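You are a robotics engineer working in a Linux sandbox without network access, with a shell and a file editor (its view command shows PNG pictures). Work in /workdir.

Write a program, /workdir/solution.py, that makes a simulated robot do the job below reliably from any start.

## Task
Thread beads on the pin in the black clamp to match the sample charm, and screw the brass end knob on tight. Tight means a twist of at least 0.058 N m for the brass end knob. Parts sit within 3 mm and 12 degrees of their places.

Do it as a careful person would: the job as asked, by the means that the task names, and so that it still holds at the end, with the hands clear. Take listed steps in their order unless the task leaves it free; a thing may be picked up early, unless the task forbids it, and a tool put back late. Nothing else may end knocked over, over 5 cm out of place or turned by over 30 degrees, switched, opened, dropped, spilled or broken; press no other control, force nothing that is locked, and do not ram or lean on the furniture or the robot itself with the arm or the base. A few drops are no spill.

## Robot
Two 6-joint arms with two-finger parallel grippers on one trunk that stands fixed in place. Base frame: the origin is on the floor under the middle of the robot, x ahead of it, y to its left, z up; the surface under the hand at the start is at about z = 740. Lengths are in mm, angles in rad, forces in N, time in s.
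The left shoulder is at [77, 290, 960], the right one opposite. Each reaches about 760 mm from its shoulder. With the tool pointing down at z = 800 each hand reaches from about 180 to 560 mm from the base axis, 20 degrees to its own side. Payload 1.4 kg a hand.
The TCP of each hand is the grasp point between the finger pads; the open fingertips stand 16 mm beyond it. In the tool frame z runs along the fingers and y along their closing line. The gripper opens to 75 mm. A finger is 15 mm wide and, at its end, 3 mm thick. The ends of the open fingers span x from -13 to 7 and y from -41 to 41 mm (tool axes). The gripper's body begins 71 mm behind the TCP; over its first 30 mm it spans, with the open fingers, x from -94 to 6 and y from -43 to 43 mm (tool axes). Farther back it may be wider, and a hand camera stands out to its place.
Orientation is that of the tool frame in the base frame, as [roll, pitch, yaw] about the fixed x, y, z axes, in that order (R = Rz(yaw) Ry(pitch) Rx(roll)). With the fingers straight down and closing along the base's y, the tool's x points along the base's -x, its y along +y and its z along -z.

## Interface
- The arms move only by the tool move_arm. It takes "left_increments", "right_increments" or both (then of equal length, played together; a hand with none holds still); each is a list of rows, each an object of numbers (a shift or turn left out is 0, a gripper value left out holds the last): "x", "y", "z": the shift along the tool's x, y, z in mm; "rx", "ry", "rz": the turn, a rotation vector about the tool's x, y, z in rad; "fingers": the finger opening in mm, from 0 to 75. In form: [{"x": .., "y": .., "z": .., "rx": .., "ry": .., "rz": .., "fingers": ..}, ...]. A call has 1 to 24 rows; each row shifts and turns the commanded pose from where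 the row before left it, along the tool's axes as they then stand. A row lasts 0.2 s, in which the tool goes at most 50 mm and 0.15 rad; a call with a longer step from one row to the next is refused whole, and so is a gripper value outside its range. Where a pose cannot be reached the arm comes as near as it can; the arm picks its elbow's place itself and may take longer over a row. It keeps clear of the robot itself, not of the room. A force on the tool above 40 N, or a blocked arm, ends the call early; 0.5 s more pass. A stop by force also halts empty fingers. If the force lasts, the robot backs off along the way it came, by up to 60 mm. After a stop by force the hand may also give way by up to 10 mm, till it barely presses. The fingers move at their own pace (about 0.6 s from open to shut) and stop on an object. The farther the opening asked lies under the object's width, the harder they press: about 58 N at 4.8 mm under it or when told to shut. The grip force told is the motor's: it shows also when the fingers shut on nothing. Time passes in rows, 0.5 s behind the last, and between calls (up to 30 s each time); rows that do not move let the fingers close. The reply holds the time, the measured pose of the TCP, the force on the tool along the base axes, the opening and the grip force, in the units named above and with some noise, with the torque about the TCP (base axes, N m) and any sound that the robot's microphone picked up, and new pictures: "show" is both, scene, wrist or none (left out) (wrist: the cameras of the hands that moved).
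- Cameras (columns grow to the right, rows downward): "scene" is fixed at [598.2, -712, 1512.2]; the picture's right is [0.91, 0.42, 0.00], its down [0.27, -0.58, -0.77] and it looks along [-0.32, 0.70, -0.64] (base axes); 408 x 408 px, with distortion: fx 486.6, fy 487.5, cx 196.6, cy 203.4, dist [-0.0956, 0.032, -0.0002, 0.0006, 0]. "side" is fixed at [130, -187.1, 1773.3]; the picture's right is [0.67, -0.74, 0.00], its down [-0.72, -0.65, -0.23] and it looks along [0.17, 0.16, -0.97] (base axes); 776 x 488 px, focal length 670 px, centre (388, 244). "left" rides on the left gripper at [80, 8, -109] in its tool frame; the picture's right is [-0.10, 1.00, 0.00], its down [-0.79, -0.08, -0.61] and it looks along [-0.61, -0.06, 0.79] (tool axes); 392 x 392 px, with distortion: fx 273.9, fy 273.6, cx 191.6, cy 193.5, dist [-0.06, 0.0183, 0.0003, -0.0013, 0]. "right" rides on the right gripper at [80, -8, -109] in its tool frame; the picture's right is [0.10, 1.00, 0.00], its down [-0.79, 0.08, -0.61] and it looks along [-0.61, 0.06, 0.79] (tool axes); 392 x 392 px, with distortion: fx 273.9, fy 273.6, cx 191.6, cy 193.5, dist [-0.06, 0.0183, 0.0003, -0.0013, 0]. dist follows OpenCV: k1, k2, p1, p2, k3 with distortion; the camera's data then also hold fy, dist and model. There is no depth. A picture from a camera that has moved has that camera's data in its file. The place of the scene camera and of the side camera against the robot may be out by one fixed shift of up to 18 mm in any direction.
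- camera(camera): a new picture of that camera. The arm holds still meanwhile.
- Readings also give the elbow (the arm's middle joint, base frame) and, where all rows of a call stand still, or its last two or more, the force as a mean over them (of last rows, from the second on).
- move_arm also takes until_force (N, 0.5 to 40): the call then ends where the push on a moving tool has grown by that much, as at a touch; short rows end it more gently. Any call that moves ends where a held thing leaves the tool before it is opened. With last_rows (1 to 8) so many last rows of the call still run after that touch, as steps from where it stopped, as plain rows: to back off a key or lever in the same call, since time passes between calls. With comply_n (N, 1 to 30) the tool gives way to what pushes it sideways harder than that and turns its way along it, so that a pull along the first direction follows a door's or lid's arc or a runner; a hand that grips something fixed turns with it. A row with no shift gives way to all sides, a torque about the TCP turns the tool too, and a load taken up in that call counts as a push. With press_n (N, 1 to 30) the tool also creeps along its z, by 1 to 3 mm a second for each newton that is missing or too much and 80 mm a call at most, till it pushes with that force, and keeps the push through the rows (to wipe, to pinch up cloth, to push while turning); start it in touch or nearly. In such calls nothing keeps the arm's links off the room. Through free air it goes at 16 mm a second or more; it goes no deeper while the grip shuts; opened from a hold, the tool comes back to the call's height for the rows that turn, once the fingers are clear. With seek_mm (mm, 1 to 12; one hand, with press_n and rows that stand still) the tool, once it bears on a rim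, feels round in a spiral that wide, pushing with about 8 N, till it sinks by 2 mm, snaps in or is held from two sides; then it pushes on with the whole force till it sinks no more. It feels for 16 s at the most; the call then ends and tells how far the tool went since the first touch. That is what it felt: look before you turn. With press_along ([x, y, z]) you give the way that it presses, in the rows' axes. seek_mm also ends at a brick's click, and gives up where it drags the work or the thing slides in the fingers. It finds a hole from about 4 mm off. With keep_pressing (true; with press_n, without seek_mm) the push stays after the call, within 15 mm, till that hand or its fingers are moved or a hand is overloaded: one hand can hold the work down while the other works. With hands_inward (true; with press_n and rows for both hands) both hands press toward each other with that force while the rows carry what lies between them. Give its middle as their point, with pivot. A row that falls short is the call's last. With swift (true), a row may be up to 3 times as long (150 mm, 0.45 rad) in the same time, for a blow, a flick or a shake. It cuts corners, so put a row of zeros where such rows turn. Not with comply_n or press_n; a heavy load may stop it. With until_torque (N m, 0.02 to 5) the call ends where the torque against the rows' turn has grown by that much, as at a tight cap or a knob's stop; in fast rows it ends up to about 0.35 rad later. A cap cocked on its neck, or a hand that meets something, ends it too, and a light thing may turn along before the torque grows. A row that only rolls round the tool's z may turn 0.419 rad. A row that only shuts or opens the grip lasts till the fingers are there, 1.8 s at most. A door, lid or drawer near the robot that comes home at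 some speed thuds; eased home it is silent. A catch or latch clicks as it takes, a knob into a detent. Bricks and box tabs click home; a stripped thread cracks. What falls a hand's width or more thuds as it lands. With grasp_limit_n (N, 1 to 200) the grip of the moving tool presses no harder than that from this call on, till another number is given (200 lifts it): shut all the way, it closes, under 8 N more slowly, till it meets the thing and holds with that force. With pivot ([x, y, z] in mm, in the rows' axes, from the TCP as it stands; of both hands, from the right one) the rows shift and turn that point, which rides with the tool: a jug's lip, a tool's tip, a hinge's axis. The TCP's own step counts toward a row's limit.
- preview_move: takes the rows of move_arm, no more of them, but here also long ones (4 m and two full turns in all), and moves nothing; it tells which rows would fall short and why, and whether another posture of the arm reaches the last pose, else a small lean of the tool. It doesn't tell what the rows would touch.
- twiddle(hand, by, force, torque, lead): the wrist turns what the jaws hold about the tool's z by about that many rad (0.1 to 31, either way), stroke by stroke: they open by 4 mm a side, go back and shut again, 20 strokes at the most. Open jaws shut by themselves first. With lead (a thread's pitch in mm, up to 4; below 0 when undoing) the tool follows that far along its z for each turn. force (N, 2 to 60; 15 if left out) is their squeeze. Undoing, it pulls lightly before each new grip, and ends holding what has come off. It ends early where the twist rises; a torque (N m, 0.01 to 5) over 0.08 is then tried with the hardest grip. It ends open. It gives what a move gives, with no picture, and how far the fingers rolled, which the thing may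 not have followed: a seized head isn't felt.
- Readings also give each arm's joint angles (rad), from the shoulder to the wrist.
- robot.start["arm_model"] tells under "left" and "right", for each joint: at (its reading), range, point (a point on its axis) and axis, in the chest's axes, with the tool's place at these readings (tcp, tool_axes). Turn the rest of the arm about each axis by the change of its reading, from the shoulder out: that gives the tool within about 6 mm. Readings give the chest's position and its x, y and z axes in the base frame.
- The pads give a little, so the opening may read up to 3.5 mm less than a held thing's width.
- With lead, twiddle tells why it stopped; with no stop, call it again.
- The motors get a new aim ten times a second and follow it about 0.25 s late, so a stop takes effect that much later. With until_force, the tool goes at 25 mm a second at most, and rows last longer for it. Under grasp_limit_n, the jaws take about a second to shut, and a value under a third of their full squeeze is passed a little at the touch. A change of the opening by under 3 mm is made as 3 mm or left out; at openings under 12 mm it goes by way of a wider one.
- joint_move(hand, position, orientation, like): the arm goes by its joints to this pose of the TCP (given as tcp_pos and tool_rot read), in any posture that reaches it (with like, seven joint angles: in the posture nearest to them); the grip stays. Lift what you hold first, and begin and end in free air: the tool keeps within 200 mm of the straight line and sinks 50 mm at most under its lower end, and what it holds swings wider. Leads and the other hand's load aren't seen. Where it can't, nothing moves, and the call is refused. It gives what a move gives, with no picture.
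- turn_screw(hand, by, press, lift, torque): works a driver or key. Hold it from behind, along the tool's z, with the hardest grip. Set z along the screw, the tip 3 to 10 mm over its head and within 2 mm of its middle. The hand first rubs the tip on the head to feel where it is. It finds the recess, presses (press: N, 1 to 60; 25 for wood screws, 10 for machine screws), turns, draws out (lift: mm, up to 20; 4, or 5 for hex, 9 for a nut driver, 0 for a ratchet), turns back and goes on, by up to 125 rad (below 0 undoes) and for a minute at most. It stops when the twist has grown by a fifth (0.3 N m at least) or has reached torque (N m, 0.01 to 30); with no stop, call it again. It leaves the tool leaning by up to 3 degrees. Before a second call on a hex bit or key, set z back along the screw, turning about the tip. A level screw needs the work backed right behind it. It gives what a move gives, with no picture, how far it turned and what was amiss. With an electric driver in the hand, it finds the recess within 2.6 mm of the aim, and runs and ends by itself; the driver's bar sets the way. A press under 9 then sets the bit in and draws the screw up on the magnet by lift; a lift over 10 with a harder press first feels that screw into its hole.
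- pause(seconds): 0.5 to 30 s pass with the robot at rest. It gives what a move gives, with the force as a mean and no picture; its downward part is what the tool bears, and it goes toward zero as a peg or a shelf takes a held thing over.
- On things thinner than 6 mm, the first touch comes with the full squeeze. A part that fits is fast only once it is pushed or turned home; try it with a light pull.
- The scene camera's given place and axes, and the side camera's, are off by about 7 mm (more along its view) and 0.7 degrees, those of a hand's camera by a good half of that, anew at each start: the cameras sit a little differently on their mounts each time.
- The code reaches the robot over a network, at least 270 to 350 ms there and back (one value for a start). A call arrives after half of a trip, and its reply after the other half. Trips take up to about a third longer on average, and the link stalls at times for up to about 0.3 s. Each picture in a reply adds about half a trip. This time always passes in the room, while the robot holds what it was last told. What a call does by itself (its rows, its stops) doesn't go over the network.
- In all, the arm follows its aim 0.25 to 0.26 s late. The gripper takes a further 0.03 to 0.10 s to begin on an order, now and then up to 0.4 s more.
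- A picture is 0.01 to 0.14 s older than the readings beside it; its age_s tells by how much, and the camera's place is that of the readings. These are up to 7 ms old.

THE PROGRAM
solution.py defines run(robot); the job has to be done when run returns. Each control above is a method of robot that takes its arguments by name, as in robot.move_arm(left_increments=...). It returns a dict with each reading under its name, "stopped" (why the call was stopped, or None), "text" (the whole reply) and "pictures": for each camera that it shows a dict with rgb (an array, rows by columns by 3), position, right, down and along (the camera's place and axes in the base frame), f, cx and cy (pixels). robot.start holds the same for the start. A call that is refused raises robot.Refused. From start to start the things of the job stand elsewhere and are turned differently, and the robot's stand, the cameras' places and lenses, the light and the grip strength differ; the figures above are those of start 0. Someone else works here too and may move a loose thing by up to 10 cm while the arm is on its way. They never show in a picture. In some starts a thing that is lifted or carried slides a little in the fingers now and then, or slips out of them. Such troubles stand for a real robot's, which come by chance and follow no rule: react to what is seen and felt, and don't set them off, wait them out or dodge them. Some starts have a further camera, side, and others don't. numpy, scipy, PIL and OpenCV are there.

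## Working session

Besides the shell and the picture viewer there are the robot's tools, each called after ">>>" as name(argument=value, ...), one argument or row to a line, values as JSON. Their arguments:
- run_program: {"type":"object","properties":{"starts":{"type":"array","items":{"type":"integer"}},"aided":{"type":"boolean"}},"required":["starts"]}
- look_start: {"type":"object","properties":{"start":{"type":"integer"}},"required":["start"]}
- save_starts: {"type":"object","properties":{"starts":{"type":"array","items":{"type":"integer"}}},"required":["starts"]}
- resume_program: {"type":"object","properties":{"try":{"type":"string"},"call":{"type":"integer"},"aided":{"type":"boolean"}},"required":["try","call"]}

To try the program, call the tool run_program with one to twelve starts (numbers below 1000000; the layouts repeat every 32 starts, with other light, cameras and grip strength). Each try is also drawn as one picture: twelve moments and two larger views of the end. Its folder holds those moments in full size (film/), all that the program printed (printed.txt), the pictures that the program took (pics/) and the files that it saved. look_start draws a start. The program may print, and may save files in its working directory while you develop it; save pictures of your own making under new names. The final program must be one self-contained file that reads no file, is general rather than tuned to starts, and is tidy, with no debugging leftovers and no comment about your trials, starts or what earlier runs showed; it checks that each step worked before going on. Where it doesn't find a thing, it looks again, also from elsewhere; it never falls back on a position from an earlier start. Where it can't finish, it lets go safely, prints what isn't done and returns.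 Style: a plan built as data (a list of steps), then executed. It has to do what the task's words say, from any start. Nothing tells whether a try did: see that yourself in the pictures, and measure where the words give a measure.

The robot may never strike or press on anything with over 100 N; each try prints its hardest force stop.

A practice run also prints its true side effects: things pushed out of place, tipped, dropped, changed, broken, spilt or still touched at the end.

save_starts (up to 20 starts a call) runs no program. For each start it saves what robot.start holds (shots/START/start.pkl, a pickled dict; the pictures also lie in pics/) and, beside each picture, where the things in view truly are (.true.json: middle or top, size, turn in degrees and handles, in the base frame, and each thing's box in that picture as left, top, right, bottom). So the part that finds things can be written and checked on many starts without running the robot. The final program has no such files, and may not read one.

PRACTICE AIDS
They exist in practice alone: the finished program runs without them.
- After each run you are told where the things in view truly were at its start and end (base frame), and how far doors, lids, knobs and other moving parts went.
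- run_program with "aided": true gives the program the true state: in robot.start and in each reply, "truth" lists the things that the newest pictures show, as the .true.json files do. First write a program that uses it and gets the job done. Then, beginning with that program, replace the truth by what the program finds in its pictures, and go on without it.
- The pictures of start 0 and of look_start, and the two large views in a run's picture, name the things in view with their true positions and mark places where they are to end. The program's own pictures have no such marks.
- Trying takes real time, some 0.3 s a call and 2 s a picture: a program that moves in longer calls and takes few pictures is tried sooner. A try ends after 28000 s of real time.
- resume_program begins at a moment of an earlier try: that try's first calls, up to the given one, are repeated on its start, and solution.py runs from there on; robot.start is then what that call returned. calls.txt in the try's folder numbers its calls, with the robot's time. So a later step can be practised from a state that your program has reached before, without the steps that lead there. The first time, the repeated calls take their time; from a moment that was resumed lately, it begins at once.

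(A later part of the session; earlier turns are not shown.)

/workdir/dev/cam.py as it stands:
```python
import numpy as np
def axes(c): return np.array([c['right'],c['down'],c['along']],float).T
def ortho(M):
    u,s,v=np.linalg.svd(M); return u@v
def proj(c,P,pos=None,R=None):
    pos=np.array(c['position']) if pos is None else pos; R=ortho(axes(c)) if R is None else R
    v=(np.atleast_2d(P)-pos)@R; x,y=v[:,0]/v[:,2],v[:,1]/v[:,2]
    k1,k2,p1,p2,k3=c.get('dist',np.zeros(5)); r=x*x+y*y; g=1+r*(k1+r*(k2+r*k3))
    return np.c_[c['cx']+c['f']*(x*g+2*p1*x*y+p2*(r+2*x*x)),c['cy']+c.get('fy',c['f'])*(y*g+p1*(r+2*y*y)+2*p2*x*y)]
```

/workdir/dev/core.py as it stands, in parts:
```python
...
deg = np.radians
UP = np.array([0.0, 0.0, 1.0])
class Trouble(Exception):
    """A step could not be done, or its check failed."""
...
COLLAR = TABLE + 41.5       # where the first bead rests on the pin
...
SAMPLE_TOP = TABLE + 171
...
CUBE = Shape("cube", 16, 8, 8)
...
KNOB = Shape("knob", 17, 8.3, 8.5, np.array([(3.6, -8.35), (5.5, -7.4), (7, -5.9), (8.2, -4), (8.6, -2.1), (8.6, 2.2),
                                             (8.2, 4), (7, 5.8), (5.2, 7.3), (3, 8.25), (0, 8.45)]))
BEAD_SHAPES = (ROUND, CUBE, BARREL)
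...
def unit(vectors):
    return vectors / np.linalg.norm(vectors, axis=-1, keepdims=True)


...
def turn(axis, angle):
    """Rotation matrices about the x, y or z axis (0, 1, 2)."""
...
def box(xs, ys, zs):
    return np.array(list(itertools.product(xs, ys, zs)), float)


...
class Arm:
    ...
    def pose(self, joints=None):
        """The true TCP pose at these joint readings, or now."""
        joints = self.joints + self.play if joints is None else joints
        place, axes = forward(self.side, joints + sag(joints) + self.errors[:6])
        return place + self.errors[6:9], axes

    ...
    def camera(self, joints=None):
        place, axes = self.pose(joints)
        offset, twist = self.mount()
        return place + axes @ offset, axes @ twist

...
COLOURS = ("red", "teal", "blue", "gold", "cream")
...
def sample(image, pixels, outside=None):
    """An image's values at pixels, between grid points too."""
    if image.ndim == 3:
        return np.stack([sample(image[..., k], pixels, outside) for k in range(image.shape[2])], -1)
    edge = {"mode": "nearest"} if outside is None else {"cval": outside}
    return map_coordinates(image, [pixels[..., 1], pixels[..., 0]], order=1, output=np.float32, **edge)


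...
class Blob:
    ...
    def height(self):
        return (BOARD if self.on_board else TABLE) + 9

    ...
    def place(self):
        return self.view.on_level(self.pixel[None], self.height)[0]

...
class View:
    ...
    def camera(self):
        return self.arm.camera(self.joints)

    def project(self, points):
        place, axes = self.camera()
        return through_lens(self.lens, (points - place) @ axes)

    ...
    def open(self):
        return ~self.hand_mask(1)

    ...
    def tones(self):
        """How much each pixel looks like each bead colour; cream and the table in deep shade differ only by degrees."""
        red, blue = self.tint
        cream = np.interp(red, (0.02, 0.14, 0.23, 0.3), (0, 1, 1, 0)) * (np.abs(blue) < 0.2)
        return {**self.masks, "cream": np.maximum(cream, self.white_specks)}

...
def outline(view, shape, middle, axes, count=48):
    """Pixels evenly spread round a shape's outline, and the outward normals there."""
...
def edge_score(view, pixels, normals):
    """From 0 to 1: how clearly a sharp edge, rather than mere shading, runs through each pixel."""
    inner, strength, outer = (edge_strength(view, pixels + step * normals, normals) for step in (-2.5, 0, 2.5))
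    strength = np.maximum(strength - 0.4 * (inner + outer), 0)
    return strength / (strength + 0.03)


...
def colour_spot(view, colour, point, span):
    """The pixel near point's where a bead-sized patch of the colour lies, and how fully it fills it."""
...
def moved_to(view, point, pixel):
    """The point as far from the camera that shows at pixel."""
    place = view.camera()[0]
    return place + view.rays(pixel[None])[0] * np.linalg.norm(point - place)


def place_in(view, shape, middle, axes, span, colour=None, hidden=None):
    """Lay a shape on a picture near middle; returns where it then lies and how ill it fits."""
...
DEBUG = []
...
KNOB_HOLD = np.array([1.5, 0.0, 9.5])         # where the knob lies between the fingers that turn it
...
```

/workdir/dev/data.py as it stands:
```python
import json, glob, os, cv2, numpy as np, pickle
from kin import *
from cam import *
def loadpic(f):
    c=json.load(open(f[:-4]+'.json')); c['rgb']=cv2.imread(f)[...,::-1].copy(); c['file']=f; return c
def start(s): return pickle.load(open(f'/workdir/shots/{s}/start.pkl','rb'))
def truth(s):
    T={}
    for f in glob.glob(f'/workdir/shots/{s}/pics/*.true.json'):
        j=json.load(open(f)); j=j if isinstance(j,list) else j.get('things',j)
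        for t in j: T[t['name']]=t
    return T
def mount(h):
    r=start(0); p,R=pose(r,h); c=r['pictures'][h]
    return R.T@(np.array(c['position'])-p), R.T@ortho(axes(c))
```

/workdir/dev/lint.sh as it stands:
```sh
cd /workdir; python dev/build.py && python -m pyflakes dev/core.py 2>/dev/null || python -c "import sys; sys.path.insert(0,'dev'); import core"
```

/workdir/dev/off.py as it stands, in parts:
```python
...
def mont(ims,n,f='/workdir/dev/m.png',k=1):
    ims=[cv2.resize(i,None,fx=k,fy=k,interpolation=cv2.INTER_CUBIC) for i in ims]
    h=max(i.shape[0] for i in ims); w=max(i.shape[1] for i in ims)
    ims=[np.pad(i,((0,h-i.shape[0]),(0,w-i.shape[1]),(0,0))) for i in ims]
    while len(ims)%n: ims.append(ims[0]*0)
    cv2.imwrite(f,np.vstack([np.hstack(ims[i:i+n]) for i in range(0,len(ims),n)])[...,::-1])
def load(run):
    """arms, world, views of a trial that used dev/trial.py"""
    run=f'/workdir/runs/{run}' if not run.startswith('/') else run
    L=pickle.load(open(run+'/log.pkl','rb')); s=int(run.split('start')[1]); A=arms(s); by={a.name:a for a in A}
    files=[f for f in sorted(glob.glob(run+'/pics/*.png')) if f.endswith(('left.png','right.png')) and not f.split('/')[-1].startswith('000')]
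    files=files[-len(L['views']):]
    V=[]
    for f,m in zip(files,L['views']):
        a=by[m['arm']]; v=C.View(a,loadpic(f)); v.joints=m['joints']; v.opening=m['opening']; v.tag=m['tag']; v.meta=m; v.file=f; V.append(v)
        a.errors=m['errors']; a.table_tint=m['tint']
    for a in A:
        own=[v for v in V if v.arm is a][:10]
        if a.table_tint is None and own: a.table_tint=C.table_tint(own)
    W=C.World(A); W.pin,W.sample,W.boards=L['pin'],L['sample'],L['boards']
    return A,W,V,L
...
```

```bash
cd /workdir; cut -c1-220 runs/019_start3/say.txt | grep -v "^ sight\|  pin\| hold" | tail -130
```

```text
inspect right gold knob [ 584.56 -275.71  745.4 ] tilt 0 fault 0.11 miss 0.7
right [ 0. 24.] [ 1.91  0.   11.54] 31
 touch 0.4 [ 0.53 -1.5  -1.6 ] [-6.18, -0.38, 5.73]
 at True [0.39 0.01 1.56]
 width 15.6 16.3
 true ([580.0, -274.0, 775.0], 19.0, 1)
 measure far 0.57 high 0.29 score 0.79 tip [466.2  -33.57 898.58] miss [-0.12 -0.95 16.88]
 measure far 0.09 high -0.44 score 0.81 tip [466.57 -33.79 899.02] miss [-0.16 -0.49  7.03]
 measure far 0.92 high 0.49 score 0.76 tip [466.3  -34.67 898.53] miss [-1.49 -0.63 -3.5 ]
 SUNK True 3.9 [-1.1 -0.9  3.5] [-0.19, 0.33, 2.42]
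 started [466.67 -32.58 903.32] [466.3  -34.67 898.53]
 surround [ 0.99  0.94 -2.26] miss 0.1
 regrip [-0.01  0.07  1.  ]
 STROKE w 16.7 16.3 f 7.5 twist [0.1, -0.02, 0.07] lag [ 0.24  2.4  -1.96  2.27 -1.41 -0.81] [-2.84 -1.42 -5.42] [-6.22, -4.99, 0.1] None
 true 8 ([465.0, -30.0, 904.0], 86.0, 0) ([465.0, -30.0, 826.0], -90.0, 0) None []
 regrip [-0.42 -0.17  1.57]
 STROKE w 16.0 16.0 f 8.7 twist [0.12, -0.05, 0.05] lag [ 0.28  2.3  -1.03  1.88 -0.88 -0.45] [-1.32 -0.97 -2.99] [-6.09, -4.91, 0.1] None
 true 8 ([465.0, -30.0, 904.0], -14.0, 0) ([465.0, -30.0, 826.0], -91.0, 0) 100.0 []
 regrip [ 0.1  -0.63  0.3 ]
 STROKE w 16.3 16.3 f 7.6 twist [0.08, 0.0, 0.07] lag [ 0.19  1.54 -0.44  1.38 -1.12 -0.69] [-3.04 -0.81 -5.05] [-5.38, -4.35, 0.32] None
 true 8 ([465.0, -30.0, 904.0], -128.0, 0) ([465.0, -30.0, 826.0], -91.0, 0) 114.0 []
 regrip [-0.3  -1.08 -0.25]
 STROKE w 16.3 16.3 f 7.3 twist [0.16, 0.02, 0.08] lag [ 0.33  2.35 -2.06  2.51 -1.4  -0.8 ] [-3.91 -1.09 -4.67] [-6.04, -5.46, -0.15] None
 true 8 ([465.0, -30.0, 904.0], 131.0, 0) ([465.0, -30.0, 826.0], -91.0, 0) 101.0 []
 regrip [-0.49 -0.13 -1.35]
 STROKE w 16.0 16.0 f 22.9 twist [0.11, -0.05, 0.08] lag [ 0.35  2.09 -1.32  1.92 -1.33 -0.51] [-3.09 -1.07 -3.78] [-6.03, -5.15, 0.02] None
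 true 8 ([464.0, -30.0, 904.0], 25.0, 0) ([465.0, -30.0, 826.0], -90.0, 0) 106.0 []
 regrip [-0.36 -0.15 -0.47]
 STROKE w 16.3 16.0 f 8.6 twist [0.12, -0.06, 0.13] lag [ 0.5   1.66 -0.44  1.33 -1.44 -0.74] [-1.59 -2.05 -3.36] [-5.92, -4.87, -0.24] None
 true 8 ([465.0, -30.0, 903.0], -89.0, 0) ([465.0, -30.0, 826.0], -90.0, 0) 114.0 []
 regrip [-0.28 -0.49  0.38]
 STROKE w 16.3 16.7 f 7.5 twist [0.13, 0.0, 0.08] lag [ 0.36  2.31 -1.32  2.19 -1.38 -0.53] [-3.88 -1.73 -6.04] [-5.33, -4.75, -0.04] None
 true 8 ([465.0, -30.0, 903.0], 174.0, 0) ([465.0, -30.0, 826.0], -91.0, 0) 97.0 []
 regrip [ 1.16 -1.9   2.79]
 STROKE w 16.0 16.0 f 7.2 twist [0.09, -0.02, 0.06] lag [ 0.27  2.52 -1.31  2.28 -1.72 -0.75] [-5.59 -1.94 -6.76] [-5.79, -4.39, -0.05] None
 true 8 ([465.0, -30.0, 903.0], 66.0, 0) ([465.0, -30.0, 826.0], -91.0, 0) 108.0 []
 regrip [ 0.53 -0.96  0.01]
 STROKE w 16.3 16.3 f 7.3 twist [0.12, -0.02, 0.07] lag [ 0.35  2.34 -1.6   2.1  -1.63 -0.66] [-3.98 -2.68 -4.12] [-6.01, -4.12, 0.46] None
 true 8 ([465.0, -30.0, 903.0], -42.0, 0) ([465.0, -30.0, 826.0], -91.0, 0) 108.0 []
 regrip [-0.08 -0.56 -0.53]
 STROKE w 16.3 16.3 f 7.0 twist [0.15, 0.02, 0.09] lag [ 0.33  2.74 -2.85  2.87 -1.8  -0.75] [-4.81 -1.29 -5.06] [-6.32, -5.11, 0.37] None
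 true 8 ([465.0, -30.0, 903.0], -144.0, 0) ([465.0, -30.0, 826.0], -90.0, 0) 102.0 []
 regrip [ 0.18  0.13 -3.75]
 STROKE w 16.0 16.0 f 8.8 twist [0.12, -0.06, 0.08] lag [ 0.27  2.43 -1.18  1.92 -1.37 -0.67] [-2.16 -0.76  2.34] [-5.91, -4.46, 0.07] None
 true 8 ([464.0, -30.0, 903.0], 106.0, 0) ([465.0, -30.0, 826.0], -90.0, 0) 110.0 []
 regrip [-0.58  0.5  -0.29]
 STROKE w 16.7 16.3 f 5.2 twist [0.16, -0.01, 0.09] lag [ 0.22  2.35 -2.13  2.24 -1.72 -0.73] [-4.42 -0.6  -5.81] [-5.98, -4.46, 0.17] None
 true 8 ([465.0, -30.0, 903.0], -2.0, 0) ([465.0, -30.0, 826.0], -91.0, 0) 108.0 []
 regrip [-0.37 -0.33 -0.92]
 STROKE w 16.7 16.3 f 7.6 twist [0.12, -0.05, 0.04] lag [ 0.31  2.74 -2.12  2.31 -1.35 -0.76] [-3.52 -1.86 -1.59] [-6.06, -4.89, 0.18] None
 true 8 ([465.0, -30.0, 902.0], -93.0, 0) ([465.0, -30.0, 826.0], -91.0, 0) 91.0 []
 regrip [ 0.87 -0.79  0.12]
 STROKE w 16.0 16.0 f 8.9 twist [0.13, -0.01, 0.09] lag [ 0.32  2.48 -1.4   2.02 -1.75 -0.33] [-3.6  -1.02 -1.65] [-6.15, -4.54, -0.14] None
 true 8 ([465.0, -30.0, 902.0], 162.0, 0) ([465.0, -30.0, 826.0], -90.0, 0) 105.0 []
 regrip [0.1  0.2  1.98]
 STROKE w 16.3 16.3 f 7.4 twist [0.12, 0.05, 0.08] lag [ 0.23  2.5  -1.84  1.72 -1.76 -0.39] [-5.66 -1.46 -6.1 ] [-6.26, -4.66, -0.02] None
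 true 8 ([465.0, -30.0, 902.0], 51.0, 0) ([465.0, -30.0, 826.0], -90.0, 0) 111.0 []
 regrip [-1.08  0.04  1.  ]
 STROKE w 16.7 16.7 f 6.7 twist [0.14, 0.03, 0.08] lag [ 0.17  2.83 -2.43  2.57 -1.87 -0.53] [-6.66  0.7  -7.68] [-6.16, -4.64, 0.11] None
 true 8 ([465.0, -30.0, 902.0], -45.0, 0) ([465.0, -30.0, 826.0], -90.0, 0) 96.0 []
 regrip [ 0.82 -0.   -0.97]
 STROKE w 16.3 16.7 f 5.6 twist [0.13, -0.01, 0.07] lag [ 0.09  1.81 -0.93  1.49 -1.94 -0.36] [-6.26 -1.18 -6.37] [-6.48, -4.66, 0.05] None
 true 8 ([465.0, -30.0, 902.0], -147.0, 0) ([465.0, -30.0, 826.0], -91.0, 0) 102.0 []
 regrip [ 0.69 -1.91  1.47]
 STROKE w 16.0 16.0 f 7.1 twist [0.12, -0.04, 0.06] lag [ 0.07  2.78 -1.84  2.34 -1.58 -0.51] [-6.26 -0.32 -3.45] [-5.95, -4.14, -0.08] None
 true 8 ([465.0, -30.0, 902.0], 107.0, 0) ([465.0, -30.0, 826.0], -90.0, 0) 106.0 []
 regrip [ 0.98 -0.86  4.55]
 STROKE w 16.7 16.3 f 7.2 twist [0.14, -0.03, 0.07] lag [ 0.02  2.96 -2.28  2.29 -1.72 -0.49] [-6.59 -0.11 -6.66] [-5.97, -4.23, 0.09] None
 true 8 ([465.0, -30.0, 902.0], -3.0, 0) ([465.0, -30.0, 826.0], -90.0, 0) 110.0 []
 regrip [ 0.01 -0.25 -0.34]
 STROKE w 16.7 16.7 f 7.4 twist [0.12, 0.03, 0.07] lag [ 0.08  2.82 -2.21  2.49 -1.96 -0.37] [-7.81  0.37 -5.38] [-6.1, -4.29, -0.35] None
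 true 8 ([465.0, -30.0, 901.0], -95.0, 0) ([465.0, -30.0, 826.0], -91.0, 0) 92.0 []
 regrip [ 0.39 -0.13 -0.54]
 STROKE w 16.0 16.3 f 6.5 twist [0.14, -0.06, 0.12] lag [ 0.02  3.11 -2.44  2.91 -1.94 -0.38] [-8.9  -0.76 -7.26] [-6.09, -3.91, -0.08] None
 true 8 ([465.0, -30.0, 901.0], 160.0, 0) ([465.0, -30.0, 826.0], -90.0, 0) 105.0 []
 regrip [ 1.07 -0.71  3.21]
 STROKE w 16.3 16.3 f 7.3 twist [0.12, -0.02, 0.07] lag [ 0.03  3.02 -2.55  2.58 -2.06 -0.42] [-7.88 -0.58 -8.41] [-5.99, -4.18, -0.3] None
 true 8 ([465.0, -30.0, 901.0], 54.0, 0) ([465.0, -30.0, 826.0], -91.0, 0) 106.0 []
 regrip [ 2.32 -3.31  3.53]
 STROKE w 16.3 16.3 f 7.0 twist [0.12, 0.0, 0.14] lag [ 0.03  2.41 -1.56  2.11 -2.35 -0.56] [-9.42  0.02 -7.7 ] [-5.1, -3.5, -0.03] None
 true 8 ([465.0, -30.0, 901.0], -36.0, 0) ([465.0, -30.0, 826.0], -91.0, 0) 90.0 []
 regrip [ 0.26 -1.12  4.29]
 STROKE w 17.1 16.7 f 5.1 twist [0.12, 0.02, 0.13] lag [ 0.07  2.6  -1.24  1.79 -2.2  -0.37] [-9.08  0.64 -8.47] [-6.18, -4.24, -0.46] None
 true 8 ([465.0, -30.0, 901.0], -124.0, 0) ([465.0, -30.0, 826.0], -90.0, 0) 88.0 []
 regrip [ 0.06 -0.54  1.89]
 STROKE w 16.0 16.0 f 7.3 twist [0.1, 0.0, 0.07] lag [ 0.02  2.89 -2.34  2.21 -2.63 -0.5 ] [-10.81   0.63  -7.93] [-5.93, -3.9, 0.21] None
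 true 8 ([466.0, -30.0, 901.0], 160.0, 1) ([465.0, -30.0, 826.0], -90.0, 0) 76.0 []
 regrip [ 0.3  -2.27  1.94]
 STROKE w 16.7 16.0 f 7.1 twist [0.08, -0.04, 0.13] lag [-0.08  2.41 -1.55  1.45 -2.39 -0.25] [-13.42   0.55  -8.72] [-6.11, -4.12, 0.04] None
 true 8 ([465.0, -30.0, 901.0], 85.0, 1) ([465.0, -30.0, 826.0], -91.0, 0) 75.0 []
 regrip [-0.85  0.06  0.22]
 STROKE w 16.3 16.3 f 7.6 twist [0.11, 0.02, 0.14] lag [ 0.11  1.91 -1.16  1.27 -1.91 -0.63] [-7.17  1.32 -6.17] [-5.91, -4.46, -0.24] None
 true 8 ([465.0, -30.0, 901.0], 52.0, 0) ([465.0, -30.0, 826.0], -90.0, 0) 33.0 []
 regrip [0.28 0.17 0.54]
 STROKE w 16.3 16.0 f 7.2 twist [0.12, 0.02, 0.12] lag [-0.08  3.02 -2.69  2.27 -1.96 -0.26] [-11.36  -0.51  -8.26] [-6.16, -3.9, -0.16] None
 true 8 ([465.0, -30.0, 901.0], 52.0, 1) ([465.0, -30.0, 826.0], -91.0, 0) 0.0 []
 regrip [0.07 0.89 0.87]
 STROKE w 16.7 16.0 f 6.9 twist [0.07, 0.01, 0.08] lag [-0.08  2.53 -1.96  1.47 -2.41 -0.52] [-11.12   0.57  -7.61] [-6.34, -3.67, 0.17] None
 true 8 ([465.0, -30.0, 901.0], 53.0, 0) ([465.0, -30.0, 826.0], -90.0, 0) 359.0 []
 regrip [ 0.7   0.88 -0.7 ]
 STROKE w 16.3 16.0 f 7.2 twist [0.12, 0.02, 0.09] lag [-0.12  2.35 -2.12  1.41 -2.9  -0.62] [-11.42  -0.27  -7.47] [-6.68, -4.27, -0.03] None
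 true 8 ([465.0, -30.0, 901.0], 52.0, 0) ([465.0, -30.0, 826.0], -90.0, 0) 1.0 []
 regrip [ 1.11 -0.23  0.74]
 STROKE w 16.7 16.0 f 3.5 twist [0.09, 0.02, 0.11] lag [-0.06  2.76 -2.53  1.81 -2.41 -0.64] [-12.97  -1.17  -9.32] [-6.68, -4.36, -0.02] None
 true 5 ([465.0, -30.0, 901.0], 53.0, 0) ([465.0, -30.0, 826.0], -90.0, 0) 359.0 []
 regrip [-1.   -0.28 -0.31]
 STROKE w 16.3 16.0 f 12.5 twist [0.13, 0.03, 0.12] lag [ 0.02  2.24 -1.15  0.94 -2.4  -0.55] [-13.06   0.96  -8.71] [-6.57, -4.1, 0.08] None
 true 12 ([465.0, -30.0, 901.0], 53.0, 0) ([465.0, -30.0, 826.0], -90.0, 0) 0.0 []
 regrip [ 0.68  0.19 -1.04]
Traceback (most recent call last):
  File "solution.py", line 16, in run
    C.turn_knob(st,part,forces[still]); y=tr(n)[1]; say(' true',forces[still],tr(n),tr('charm pin'),None if last is None else (last-y)%360, [l for l in arm.reply['text'].split('\n') if 'sound' in l.lower()])
    ~~~~~~~~~~~^^^^^^^^^^^^^^^^^^^^^^^
  File "/workdir/dev/core.py", line 1572, in turn_knob
    swing(stroke, arm.point(KNOB_HOLD), stroke.start, stroke.end, lead=FRICTION * (1, 0, 0, 1, 1, 1), bias=BEARING_DOWN)
    ~~~~~^^^^^^^^^^^^^^^^^^^^^^^^^^^^^^^^^^^^^^^^^^^^^^^^^^^^^^^^^^^^^^^^^^^^^^^^^^^^^^^^^^^^^^^^^^^^^^^^^^^^^^^^^^^^^^^
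  File "/workdir/dev/core.py", line 1541, in swing
    stroke.arm.follow(stroke.arm.solve(middle, aim(yaws, stroke.pitch), KNOB_HOLD), **options)
    ~~~~~~~~~~~~~~~~~^^^^^^^^^^^^^^^^^^^^^^^^^^^^^^^^^^^^^^^^^^^^^^^^^^^^^^^^^^^^^^^^^^^^^^^^^
  File "/workdir/dev/core.py", line 283, in follow
    self.send(rows, via=path[-2] if len(path) > 3 else None, **options)
    ~~~~~~~~~^^^^^^^^^^^^^^^^^^^^^^^^^^^^^^^^^^^^^^^^^^^^^^^^^^^^^^^^^^
  File "/workdir/dev/trial.py", line 20, in send
    try: _send(self,rows,via,**o)
         ~~~~~^^^^^^^^^^^^^^^^^^^
  File "/workdir/dev/core.py", line 270, in send
    raise Trouble(f"the {self.name} arm was stopped: {reply['stopped']}")
core.Trouble: the right arm was stopped: stopped in row 15 (right hand): the held thing left the tool; the commanded pose is now the measured one
```

View /workdir/runs/019_start3/film.png

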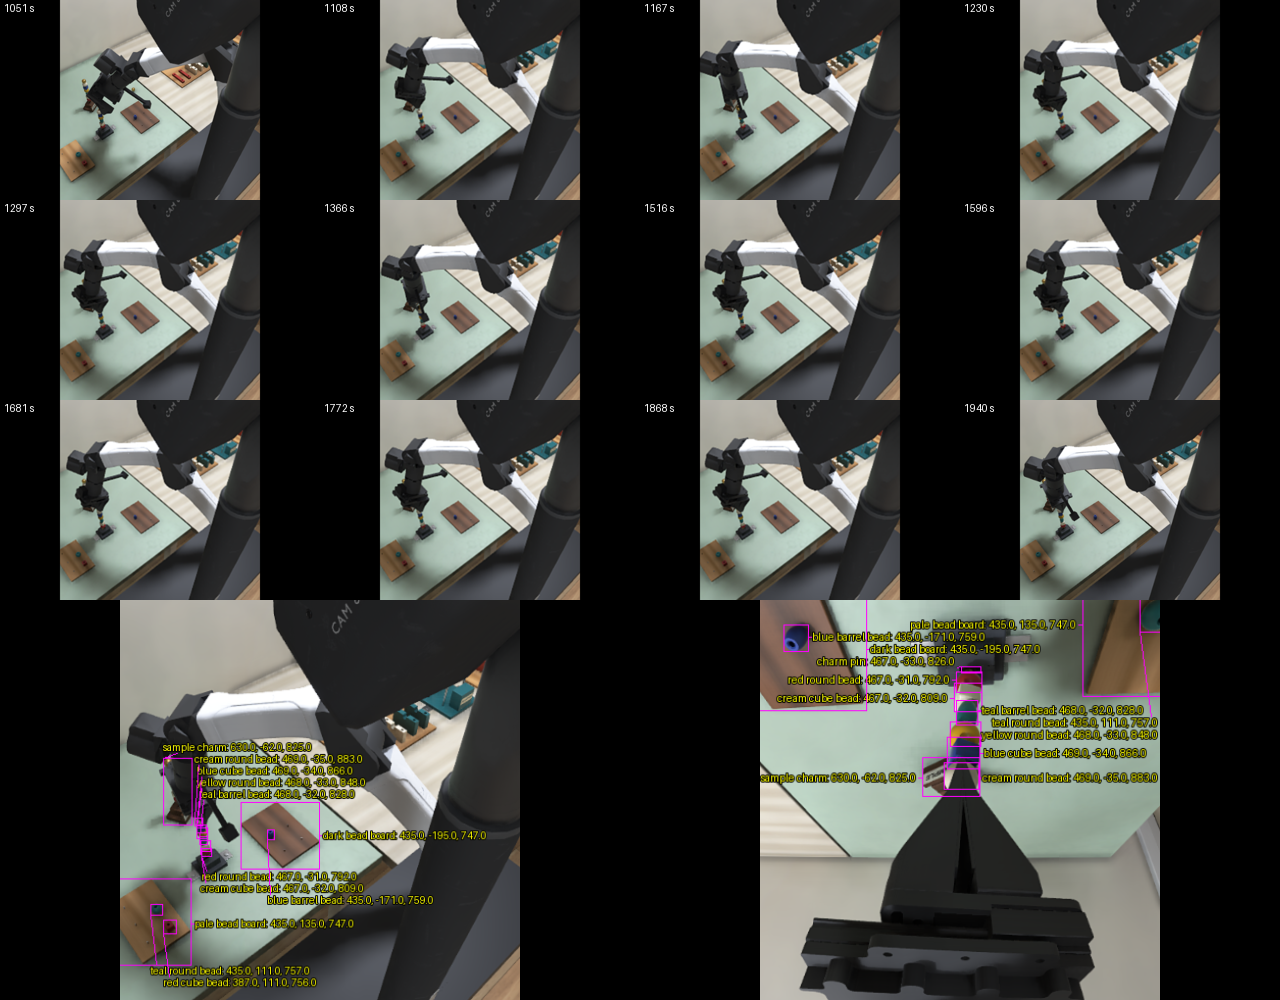

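```bash
cd /workdir/dev && cat > t54.py <<'E'
from off import *
from core import *
A,W,V,L=load('019_start3')
V=[v for v in V if v.tag=='screw']
print(len(V))
ims=[]
off=np.r_[W.pin-[465,-30],0]
for i,v in enumerate(V):
    t=v.meta['truth'].get('brass end knob'); 
    p,ax=v.arm.pose(v.joints)
    k=np.array(t['centre'])+off if t else p
    print(i,(k-p)@ax,p+ax@KNOB_HOLD)
    if i%3==0: ims.append(cv2.resize(v.rgb[130:330,96:296].astype(np.uint8),None,fx=1.6,fy=1.6,interpolation=cv2.INTER_CUBIC))
mont(ims,5)
E
timeout 100 python t54.py; grep "^ sight" ../runs/019_start3/say.txt | tail -36 | cut -c1-60
```

```text
37
0 [ 7.69  0.8  36.38] [467.65 -35.32 931.39]
1 [12.32  2.6  34.55] [467.44 -35.11 931.23]
2 [ 6.92  1.93 18.28] [468.23 -34.59 914.1 ]
3 [0.67 2.58 3.51] [467.18 -34.88 898.09]
4 [ 2.83 -0.75 10.41] [466.27 -31.04 905.3 ]
5 [ 2.93 -0.82 10.22] [466.2  -30.88 905.16]
6 [ 3.18 -0.61  9.19] [466.43 -30.3  904.27]
7 [ 2.23 -1.37 10.65] [465.63 -31.66 905.32]
8 [ 2.45 -0.13 10.06] [465.89 -31.29 904.85]
9 [ 1.5  -2.44 10.65] [464.55 -32.33 904.07]
10 [ 2.44 -2.69 10.33] [464.32 -31.32 904.09]
11 [ 2.08 -1.38  9.8 ] [465.63 -31.52 903.47]
12 [ 1.6  -1.88 11.11] [465.11 -32.4  904.55]
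13 [ 1.31 -1.22 11.79] [465.75 -32.93 905.08]
14 [ 1.31 -2.14 11.65] [463.83 -32.85 904.95]
15 [ 0.59 -3.09 11.7 ] [463.85 -33.52 904.74]
16 [ 1.09 -1.32 12.64] [465.63 -33.41 904.81]
17 [ 0.15 -2.17 14.11] [464.71 -34.78 905.86]
18 [ 1.79 -1.62 14.04] [465.31 -33.22 906.35]
19 [ 1.96 -1.17 14.48] [465.75 -33.23 906.82]
20 [ 0.03 -1.97 15.22] [464.89 -35.24 906.88]
21 [ 0.14 -2.07 15.48] [464.78 -35.24 907.15]
22 [-1.01 -2.81 14.  ] [464.05 -35.8  905.35]
23 [-0.37 -2.22 16.  ] [464.61 -35.89 906.46]
24 [-0.67 -2.46 17.43] [464.37 -36.65 907.71]
25 [ 0.89 -2.36 16.45] [464.53 -34.86 907.32]
26 [ 0.39 -3.06 16.49] [463.83 -35.32 907.19]
27 [-0.44 -1.91 16.34] [464.95 -36.12 906.74]
28 [ 1.3  -3.   16.43] [464.87 -34.49 907.41]
29 [ 0.24 -2.48 17.96] [464.37 -36.01 908.51]
30 [ 0.97 -1.91 18.42] [464.94 -35.49 909.19]
31 [-0.54 -2.56 17.21] [464.29 -36.48 907.54]
32 [ 0.57 -4.04 17.86] [462.83 -35.6  908.53]
33 [-0.31 -3.63 17.4 ] [463.21 -36.28 907.79]
34 [-1.18 -1.27 19.28] [465.5  -37.83 909.27]
35 [ 2.17 -3.19 18.85] [463.69 -34.47 909.99]
36 [ 0.5  -4.01 19.35] [462.83 -36.18 909.9 ]
 sight [ 0.15 -0.05  0.86] fill 0.73 fault 0.18
 sight [-0.67 -0.22 -0.01] fill 0.76 fault 0.14
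 sight [ 0.02 -0.25  0.  ] fill 0.74 fault 0.16
 sight [0.65 0.57 0.01] fill 0.69 fault 0.13
 sight [-0.42  0.17  0.  ] fill 0.70 fault 0.13
 sight [ 0.15 -0.16 -0.  ] fill 0.71 fault 0.12
 sight [-0.15 -0.41 -0.01] fill 0.67 fault 0.14
 sight [-0.89  0.2   0.  ] fill 0.69 fault 0.14
 sight [0.76 0.21 0.  ] fill 0.67 fault 0.11
 sight [-0.17 -0.46 -0.01] fill 0.68 fault 0.10
 sight [ 0.6  -0.47 -0.01] fill 0.69 fault 0.10
 sight [ 0.3  -0.31 -0.  ] fill 0.68 fault 0.12
 sight [-0.85  0.13  0.  ] fill 0.67 fault 0.12
 sight [-0.3  -0.19 -0.  ] fill 0.66 fault 0.10
 sight [ 0.52 -1.13 -0.01] fill 0.64 fault 0.13
 sight [-0.04  0.85  0.01] fill 0.67 fault 0.14
 sight [ 0.31 -0.38 -0.  ] fill 0.65 fault 0.14
 sight [-0.43  0.21  0.  ] fill 0.66 fault 0.15
 sight [ 0.51 -1.29 -0.02] fill 0.64 fault 0.13
 sight [-0.01 -0.21 -0.  ] fill 0.63 fault 0.15
 sight [0.38 0.08 0.  ] fill 0.62 fault 0.14
 sight [-0.26 -1.17 -0.01] fill 0.63 fault 0.17
 sight [0.15 0.4  0.  ] fill 0.63 fault 0.16
 sight [-0.09  0.99  0.01] fill 0.67 fault 0.17
 sight [-0.16 -0.42 -0.01] fill 0.63 fault 0.15
 sight [ 0.11 -0.82 -0.01] fill 0.62 fault 0.15
 sight [0.08 0.71 0.01] fill 0.63 fault 0.18
 sight [ 0.09 -0.75 -0.01] fill 0.64 fault 0.17
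 sight [0.66 0.15 0.  ] fill 0.64 fault 0.15
 sight [-0.19 -0.25 -0.  ] fill 0.67 fault 0.19
 sight [-0.81  1.02  0.01] fill 0.62 fault 0.19
 sight [ 0.2  -1.23 -0.01] fill 0.68 fault 0.21
 sight [ 0.66 -0.94 -0.01] fill 0.62 fault 0.19
 sight [-1.13  2.64  0.03] fill 0.67 fault 0.17
 sight [ 0.69 -1.14 -0.01] fill 0.67 fault 0.17
 sight [-0.01 -1.   -0.01] fill 0.69 fault 0.17
```

View /workdir/dev/m.png

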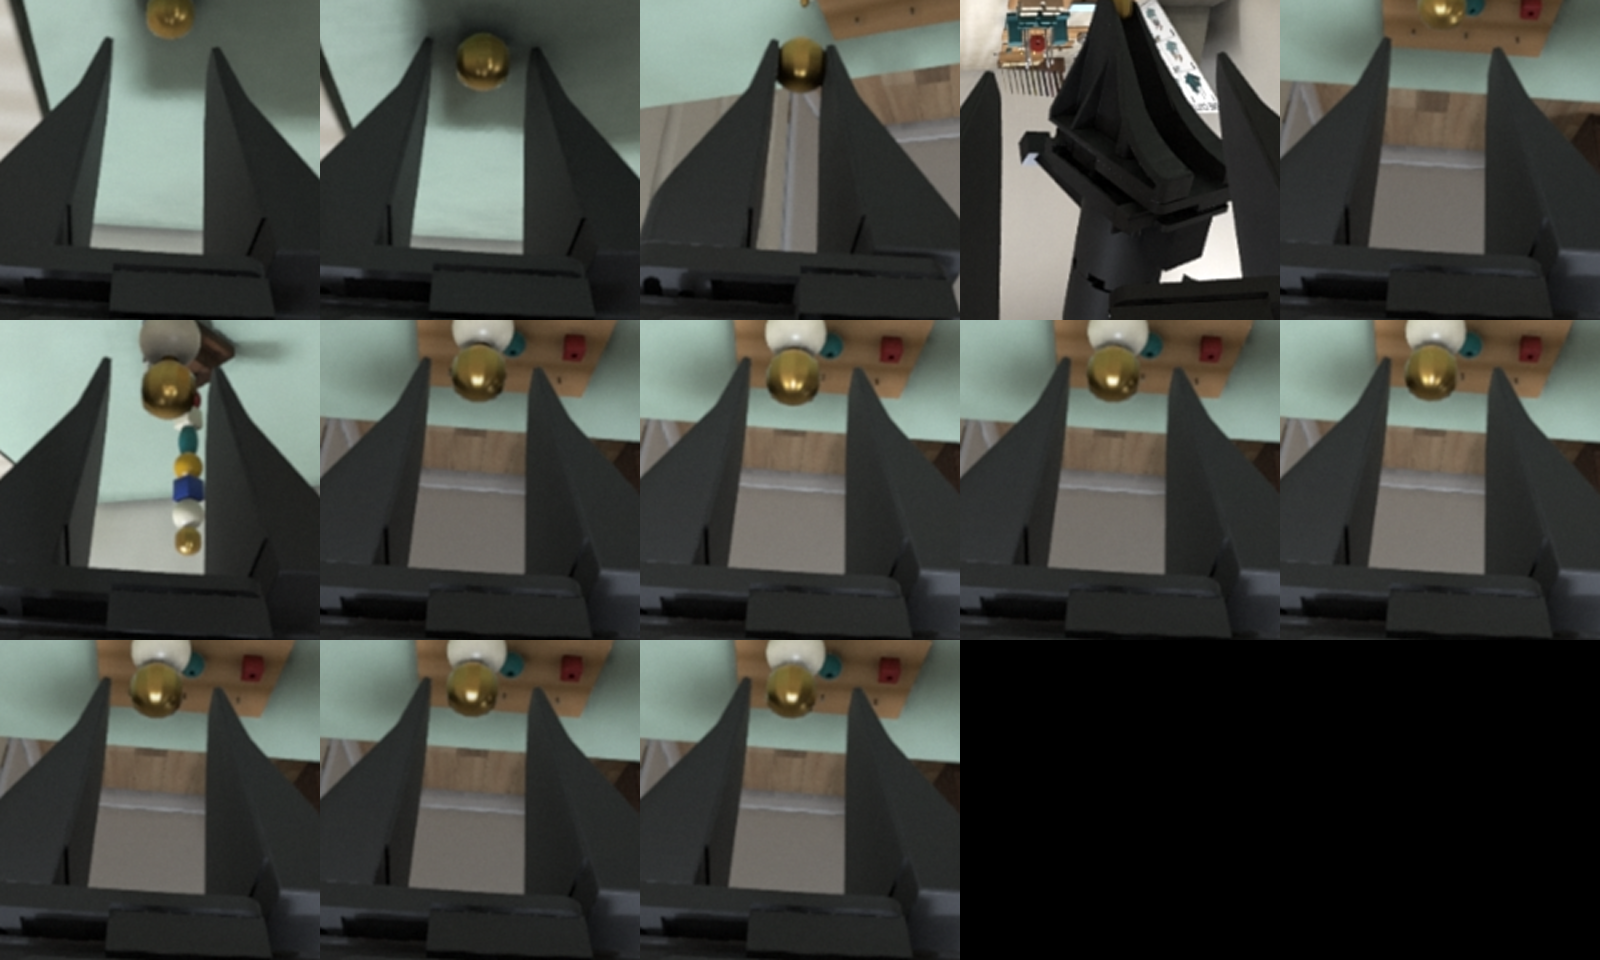

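```bash
cd /workdir && ls runs/019_start3/pics | wc -l; ls runs/019_start3/pics | sed -n '1,6p;$p'; python -c "
import pickle; L=pickle.load(open('runs/019_start3/log.pkl','rb')); print(len(L['views']))"; cat dev/t18.py; cat dev/data.py | head -40
```

```text
106
1006_right.json
1006_right.png
1020_right.json
1020_right.png
1033_right.json
1033_right.png
994_right.png
52
from off import *
import sys
from collections import defaultdict
E=defaultdict(list); U=[]
for s in [0,5,11,15,16,18,19,21,23,25,26,31]:
    A,W,V,L=load(f'013_start{s}'); off=np.r_[W.pin-L['truth']['charm pin']['centre'][:2],0]
    for n in L['truth']:
        vs=[v for v in V if v.tag==n and n in v.meta['truth']]
        if not vs: continue
        t=vs[-1].meta['truth'][n]; w=n.split(); k='knob' if 'knob' in w else w[1]; col={'brass':'gold','yellow':'gold'}.get(w[0],w[0])
        c=t['centre']+off; sp=[C.colour_spot(v,col,c,14) for v in vs]; keep=[i for i,(p,f) in enumerate(sp) if f>0.1]
        if not keep: print(s,n,'not seen'); continue
        vs=[vs[i] for i in keep]; ms=[C.moved_to(v,c,sp[i][0]) for v,i in zip(vs,keep)]
        t0=time.process_time()
        shape,axes,ms,fault=C.recognise(vs,ms,col,C.BEAD_SHAPES+((C.KNOB,) if col=='gold' else ()))
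        p,miss=C.meet(vs,ms,c,8); tilt=np.degrees(np.arccos(abs(axes[2,2]))); tt=min(t['tilt'],180-t['tilt'])
        yaw=C.wrap(np.degrees(np.arctan2(axes[1,0],axes[0,0]))-t['yaw'],90) if k=='cube' else 0
        E[k].append((fault,miss,p[2]-c[2],tilt-tt,yaw,time.process_time()-t0))
        if k in ('round','knob') and not tt: U.append((k,)+C.DEBUG[-1])
        if shape.name!=k or abs(tilt-tt)>7 or tt>1 or abs(yaw)>5 or fault>0.45: print(s,n,len(vs),shape.name,np.array(C.DEBUG[-1:]),'fault %.2f miss %.1f tilt %.0f/%.0f yaw %.1f'%(fault,miss,tilt,tt,yaw))
    vs=[v for v in V if v.tag=='pin']; tip=np.r_[W.pin,900]; r=[C.pin_tip_in(v,tip,np.r_[W.pin,783],10) for v in vs]
    p,miss=C.meet(vs,[x[0] for x in r],tip,8); (s,'PIN',p-tip,'%.2f'%miss,np.array([x[1] for x in r]))
for k in E: print(k,np.percentile(E[k],[0,10,50,90,100],axis=0).T)
print([(k,int(a),round(float(b),1)) for k,a,b in U if a>8])
import json, glob, os, cv2, numpy as np, pickle
from kin import *
from cam import *
def loadpic(f):
    c=json.load(open(f[:-4]+'.json')); c['rgb']=cv2.imread(f)[...,::-1].copy(); c['file']=f; return c
def start(s): return pickle.load(open(f'/workdir/shots/{s}/start.pkl','rb'))
def truth(s):
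    T={}
    for f in glob.glob(f'/workdir/shots/{s}/pics/*.true.json'):
        j=json.load(open(f)); j=j if isinstance(j,list) else j.get('things',j)
        for t in j: T[t['name']]=t
    return T
def mount(h):
    r=start(0); p,R=pose(r,h); c=r['pictures'][h]
    return R.T@(np.array(c['position'])-p), R.T@ortho(axes(c))
```

```bash
cd /workdir && sed -i "s|files=\[f for f in sorted(glob.glob(run+'/pics/\*.png'))|files=[f for f in sorted(glob.glob(run+'/pics/*.png'),key=lambda f:int(f.split('/')[-1].split('_')[0]))|" dev/off.py && python - <<'E'
p='/workdir/src/f_fit.py'; s=open(p).read()
s=s.rstrip()+'''


def front_colours(view, middle):
    """How much each colour shows on the side of an upright column that faces the camera, at middle's height."""
    toward = unit((view.camera()[0] - middle) * (1, 1, 0))
    pixels = view.project(middle + 7.5 * toward + box(range(-3, 4), range(-3, 4), [0])[:, :2] @ [np.cross(UP, toward), UP])
    return np.array([sample(view.tones[colour], pixels, 0).mean() for colour in COLOURS])


def flank_fit(view, shape, middle):
    """Lay the flanks of a threaded bead on a picture near middle; returns where it lies and how well it fits."""
    fits = []
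    for axes in turn(2, deg(np.arange(0, 90, 9))) if shape is CUBE else [np.eye(3)]:
        pixels, normals = outline(view, shape, middle, axes)
        flank = np.abs(normals @ unit(view.project(middle + UP) - view.project(middle))) < 0.85
        pixels, normals = pixels[flank], normals[flank]
        shifts = box(np.arange(-3, 3.1, 0.5), np.arange(-3, 3.1, 0.5), [0])[:, :2]
        scores = edge_score(view, pixels + shifts[:, None], normals).mean(1)
        fits.append((moved_to(view, middle, view.project(middle) + shifts[scores.argmax()]), scores.max()))
    return max(fits, key=lambda fit: fit[1])


def read_charm(views, knob):
    """The colours and shapes of the beads under a charm's knob, from the bottom up; the knob is near that place."""
    spots = [colour_spot(view, "gold", knob, 20) for view in views]
    if min(fill for _, fill in spots) < 0.1:
        raise Trouble("the charm's knob is not in sight")
    places = [place_in(view, KNOB, moved_to(view, knob, pixel), np.eye(3), 4, "gold")[0] for view, (pixel, _) in zip(views, spots)]
    tops, room, beads = np.array(places) - KNOB.below * UP, knob[2] - KNOB.below - COLLAR, []
    while room > CUBE.below:
        shown = np.mean([front_colours(view, top - 9 * UP) for view, top in zip(views, tops)], axis=0)
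        fits = {shape: [flank_fit(view, shape, top - shape.above * UP) for view, top in zip(views, tops)] for shape in BEAD_SHAPES}
        scores = {shape: np.mean([score for _, score in fit]) for shape, fit in fits.items()}
        shape = max(scores, key=scores.get)
        DEBUG.append((np.sort(shown)[-2:], np.sort(list(scores.values()))[-2:]))
        if shown.max() < 0.3:
            raise Trouble("a bead of the charm does not show clearly")
        beads.insert(0, (COLOURS[shown.argmax()], shape))
        tops = (np.array([place for place, _ in fits[shape]]) - shape.below * UP + tops - (shape.above + shape.below) * UP) / 2
        room -= shape.above + shape.below
    return beads
'''
open(p,'w').write(s)
E
sh dev/lint.sh; cat > dev/t55.py <<'E'
from off import *
from core import *
import sys
for s in (0,5,11,15,16,18,19,21,23,25,26,31):
    A,W,V,L=load(f'013_start{s}')
    vs=[v for v in V if v.tag.startswith('sample')][:3]
    C.DEBUG.clear(); t=time.process_time()
    try: b=read_charm(vs,np.r_[W.sample,SAMPLE_TOP-KNOB.above])
    except Trouble as e: print(s,e); b=[]
    print(s,' '.join(c[0]+'-'+h.name[:2] for c,h in b),'|',' '.join('%.2f/%.2f'%(d[0][1],d[0][0]) for d in C.DEBUG[::-1]),'|',' '.join('%.2f+%.2f'%(d[1][0],d[1][1]-d[1][0]) for d in C.DEBUG[::-1]),'%.1fs'%(time.process_time()-t))
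E
cd dev; timeout 500 python t55.py; timeout 500 python t18.py
```

```text
0 r-ro c-cu t-ba g-ro b-cu c-ro | 1.00/0.00 0.76/0.00 1.00/0.00 1.00/0.00 1.00/0.00 0.90/0.00 | 0.71+0.03 0.49+0.11 0.47+0.33 0.74+0.06 0.68+0.17 0.58+0.10 1.0s
5 r-ro c-cu t-ba g-ro b-cu c-ro | 1.00/0.00 0.88/0.00 1.00/0.00 1.00/0.00 1.00/0.00 0.98/0.00 | 0.74+0.02 0.47+0.18 0.48+0.34 0.74+0.05 0.68+0.17 0.51+0.09 1.0s
11 r-cu c-cu t-ba g-ro b-cu c-ro | 1.00/0.00 0.78/0.00 1.00/0.00 1.00/0.00 1.00/0.00 0.94/0.00 | 0.72+0.02 0.55+0.10 0.49+0.31 0.75+0.07 0.75+0.11 0.61+0.08 1.0s
15 r-ro c-cu t-ba g-ro b-cu c-ro | 1.00/0.00 0.78/0.00 1.00/0.00 1.00/0.00 1.00/0.00 0.88/0.00 | 0.73+0.02 0.51+0.14 0.46+0.34 0.76+0.05 0.67+0.20 0.62+0.07 1.0s
16 r-cu c-cu t-ba g-ro b-cu c-ro | 1.00/0.00 0.75/0.00 1.00/0.00 1.00/0.00 1.00/0.00 0.93/0.00 | 0.76+0.01 0.56+0.14 0.52+0.28 0.76+0.08 0.66+0.23 0.64+0.09 1.0s
18 r-ro c-cu t-ba g-ro b-cu c-ro | 1.00/0.00 0.82/0.00 1.00/0.00 1.00/0.00 1.00/0.00 0.88/0.00 | 0.72+0.03 0.48+0.09 0.48+0.34 0.72+0.07 0.75+0.10 0.58+0.07 1.0s
19 r-cu c-cu t-ba g-ro b-cu c-ro | 1.00/0.00 0.93/0.00 1.00/0.00 1.00/0.00 1.00/0.00 0.96/0.00 | 0.72+0.02 0.49+0.09 0.48+0.29 0.76+0.01 0.64+0.20 0.56+0.10 1.0s
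21 r-ro c-cu t-ba g-ro b-cu c-ro | 0.99/0.00 0.85/0.00 1.00/0.00 1.00/0.00 1.00/0.00 0.94/0.00 | 0.71+0.01 0.45+0.13 0.45+0.32 0.73+0.05 0.65+0.20 0.57+0.08 1.0s
23 a bead of the charm does not show clearly
23  | 0.28/0.00 1.00/0.00 1.00/0.00 1.00/0.00 0.44/0.00 | 0.43+0.14 0.50+0.30 0.75+0.03 0.60+0.27 0.56+0.10 0.9s
25 r-ro c-cu t-ba g-ro b-cu c-ro | 1.00/0.00 0.74/0.00 1.00/0.00 1.00/0.00 1.00/0.00 0.89/0.00 | 0.72+0.01 0.54+0.10 0.47+0.31 0.76+0.04 0.69+0.14 0.58+0.08 1.0s
26 r-ro c-cu t-ba g-ro b-cu c-ro | 1.00/0.00 0.82/0.00 1.00/0.00 1.00/0.00 1.00/0.00 0.83/0.00 | 0.72+0.06 0.47+0.20 0.50+0.35 0.73+0.08 0.64+0.25 0.57+0.09 1.0s
31 r-ro c-cu t-ba g-ro b-cu c-ro | 1.00/0.00 0.80/0.00 1.00/0.00 1.00/0.00 1.00/0.00 0.91/0.00 | 0.74+0.02 0.49+0.17 0.48+0.32 0.77+0.06 0.65+0.23 0.62+0.11 1.0s
5 brass end knob 3 knob [[59.94  6.08]] fault 0.11 miss 0.4 tilt 60/83 yaw 0.0
11 yellow round bead 3 round [[77.19  7.84]] fault 0.09 miss 0.9 tilt 77/74 yaw 0.0
15 red round bead 3 round [[74.6  11.56]] fault 0.09 miss 0.6 tilt 75/74 yaw 0.0
16 red round bead 3 round [[70.95  8.07]] fault 0.10 miss 0.9 tilt 71/74 yaw 0.0
18 brass end knob 3 knob [[139.5    6.56]] fault 0.09 miss 1.2 tilt 41/45 yaw 0.0
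21 red round bead 3 round [[46.78  7.6 ]] fault 0.10 miss 0.5 tilt 47/43 yaw 0.0
23 red round bead 3 round [[40.9   7.16]] fault 0.10 miss 0.9 tilt 41/41 yaw 0.0
25 teal barrel bead 3 barrel [[0. 0.]] fault 0.13 miss 0.5 tilt 86/84 yaw 0.0
26 brass end knob 3 knob [[87.39  4.43]] fault 0.08 miss 0.8 tilt 87/87 yaw 0.0
31 yellow round bead 3 round [[73.2  15.83]] fault 0.08 miss 0.7 tilt 73/74 yaw 0.0
31 cream round bead 3 round [[31.3   8.36]] fault 0.39 miss 3.2 tilt 31/0 yaw 0.0
round [[ 0.06  0.07  0.1   0.21  0.39]
 [ 0.    0.22  0.67  1.23  3.22]
 [-2.25  0.97  6.02  8.72 11.19]
 [-3.05  0.    0.    0.   31.3 ]
 [ 0.    0.    0.    0.    0.  ]
 [ 0.26  0.59  0.63  0.75  0.79]]
cube [[ 0.12  0.13  0.2   0.26  0.37]
 [ 0.13  0.22  0.56  1.22 11.64]
 [ 0.66  2.6   5.4   8.65 12.32]
 [ 0.    0.    0.    0.    0.  ]
 [-1.    0.    0.    1.5   2.  ]
 [ 0.38  0.58  0.7   0.73  0.76]]
barrel [[ 0.07  0.08  0.11  0.14  0.15]
 [ 0.01  0.2   0.54  0.99  1.41]
 [-3.87  0.74  6.23  9.01 10.11]
 [ 0.    0.    0.    0.    2.02]
 [ 0.    0.    0.    0.    0.  ]
 [ 0.19  0.53  0.56  0.58  0.72]]
knob [[  0.08   0.09   0.1    0.14   0.23]
 [  0.17   0.23   0.78   1.19   1.54]
 [  1.12   2.84   4.96   6.94   7.77]
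 [-23.06  -4.05   0.     0.     0.39]
 [  0.     0.     0.     0.     0.  ]
 [  0.6    0.61   0.64   0.76   0.8 ]]
[('knob', 9, 0.4), ('knob', 10, 0.6), ('round', 8, 0.4), ('round', 31, 8.4)]
```

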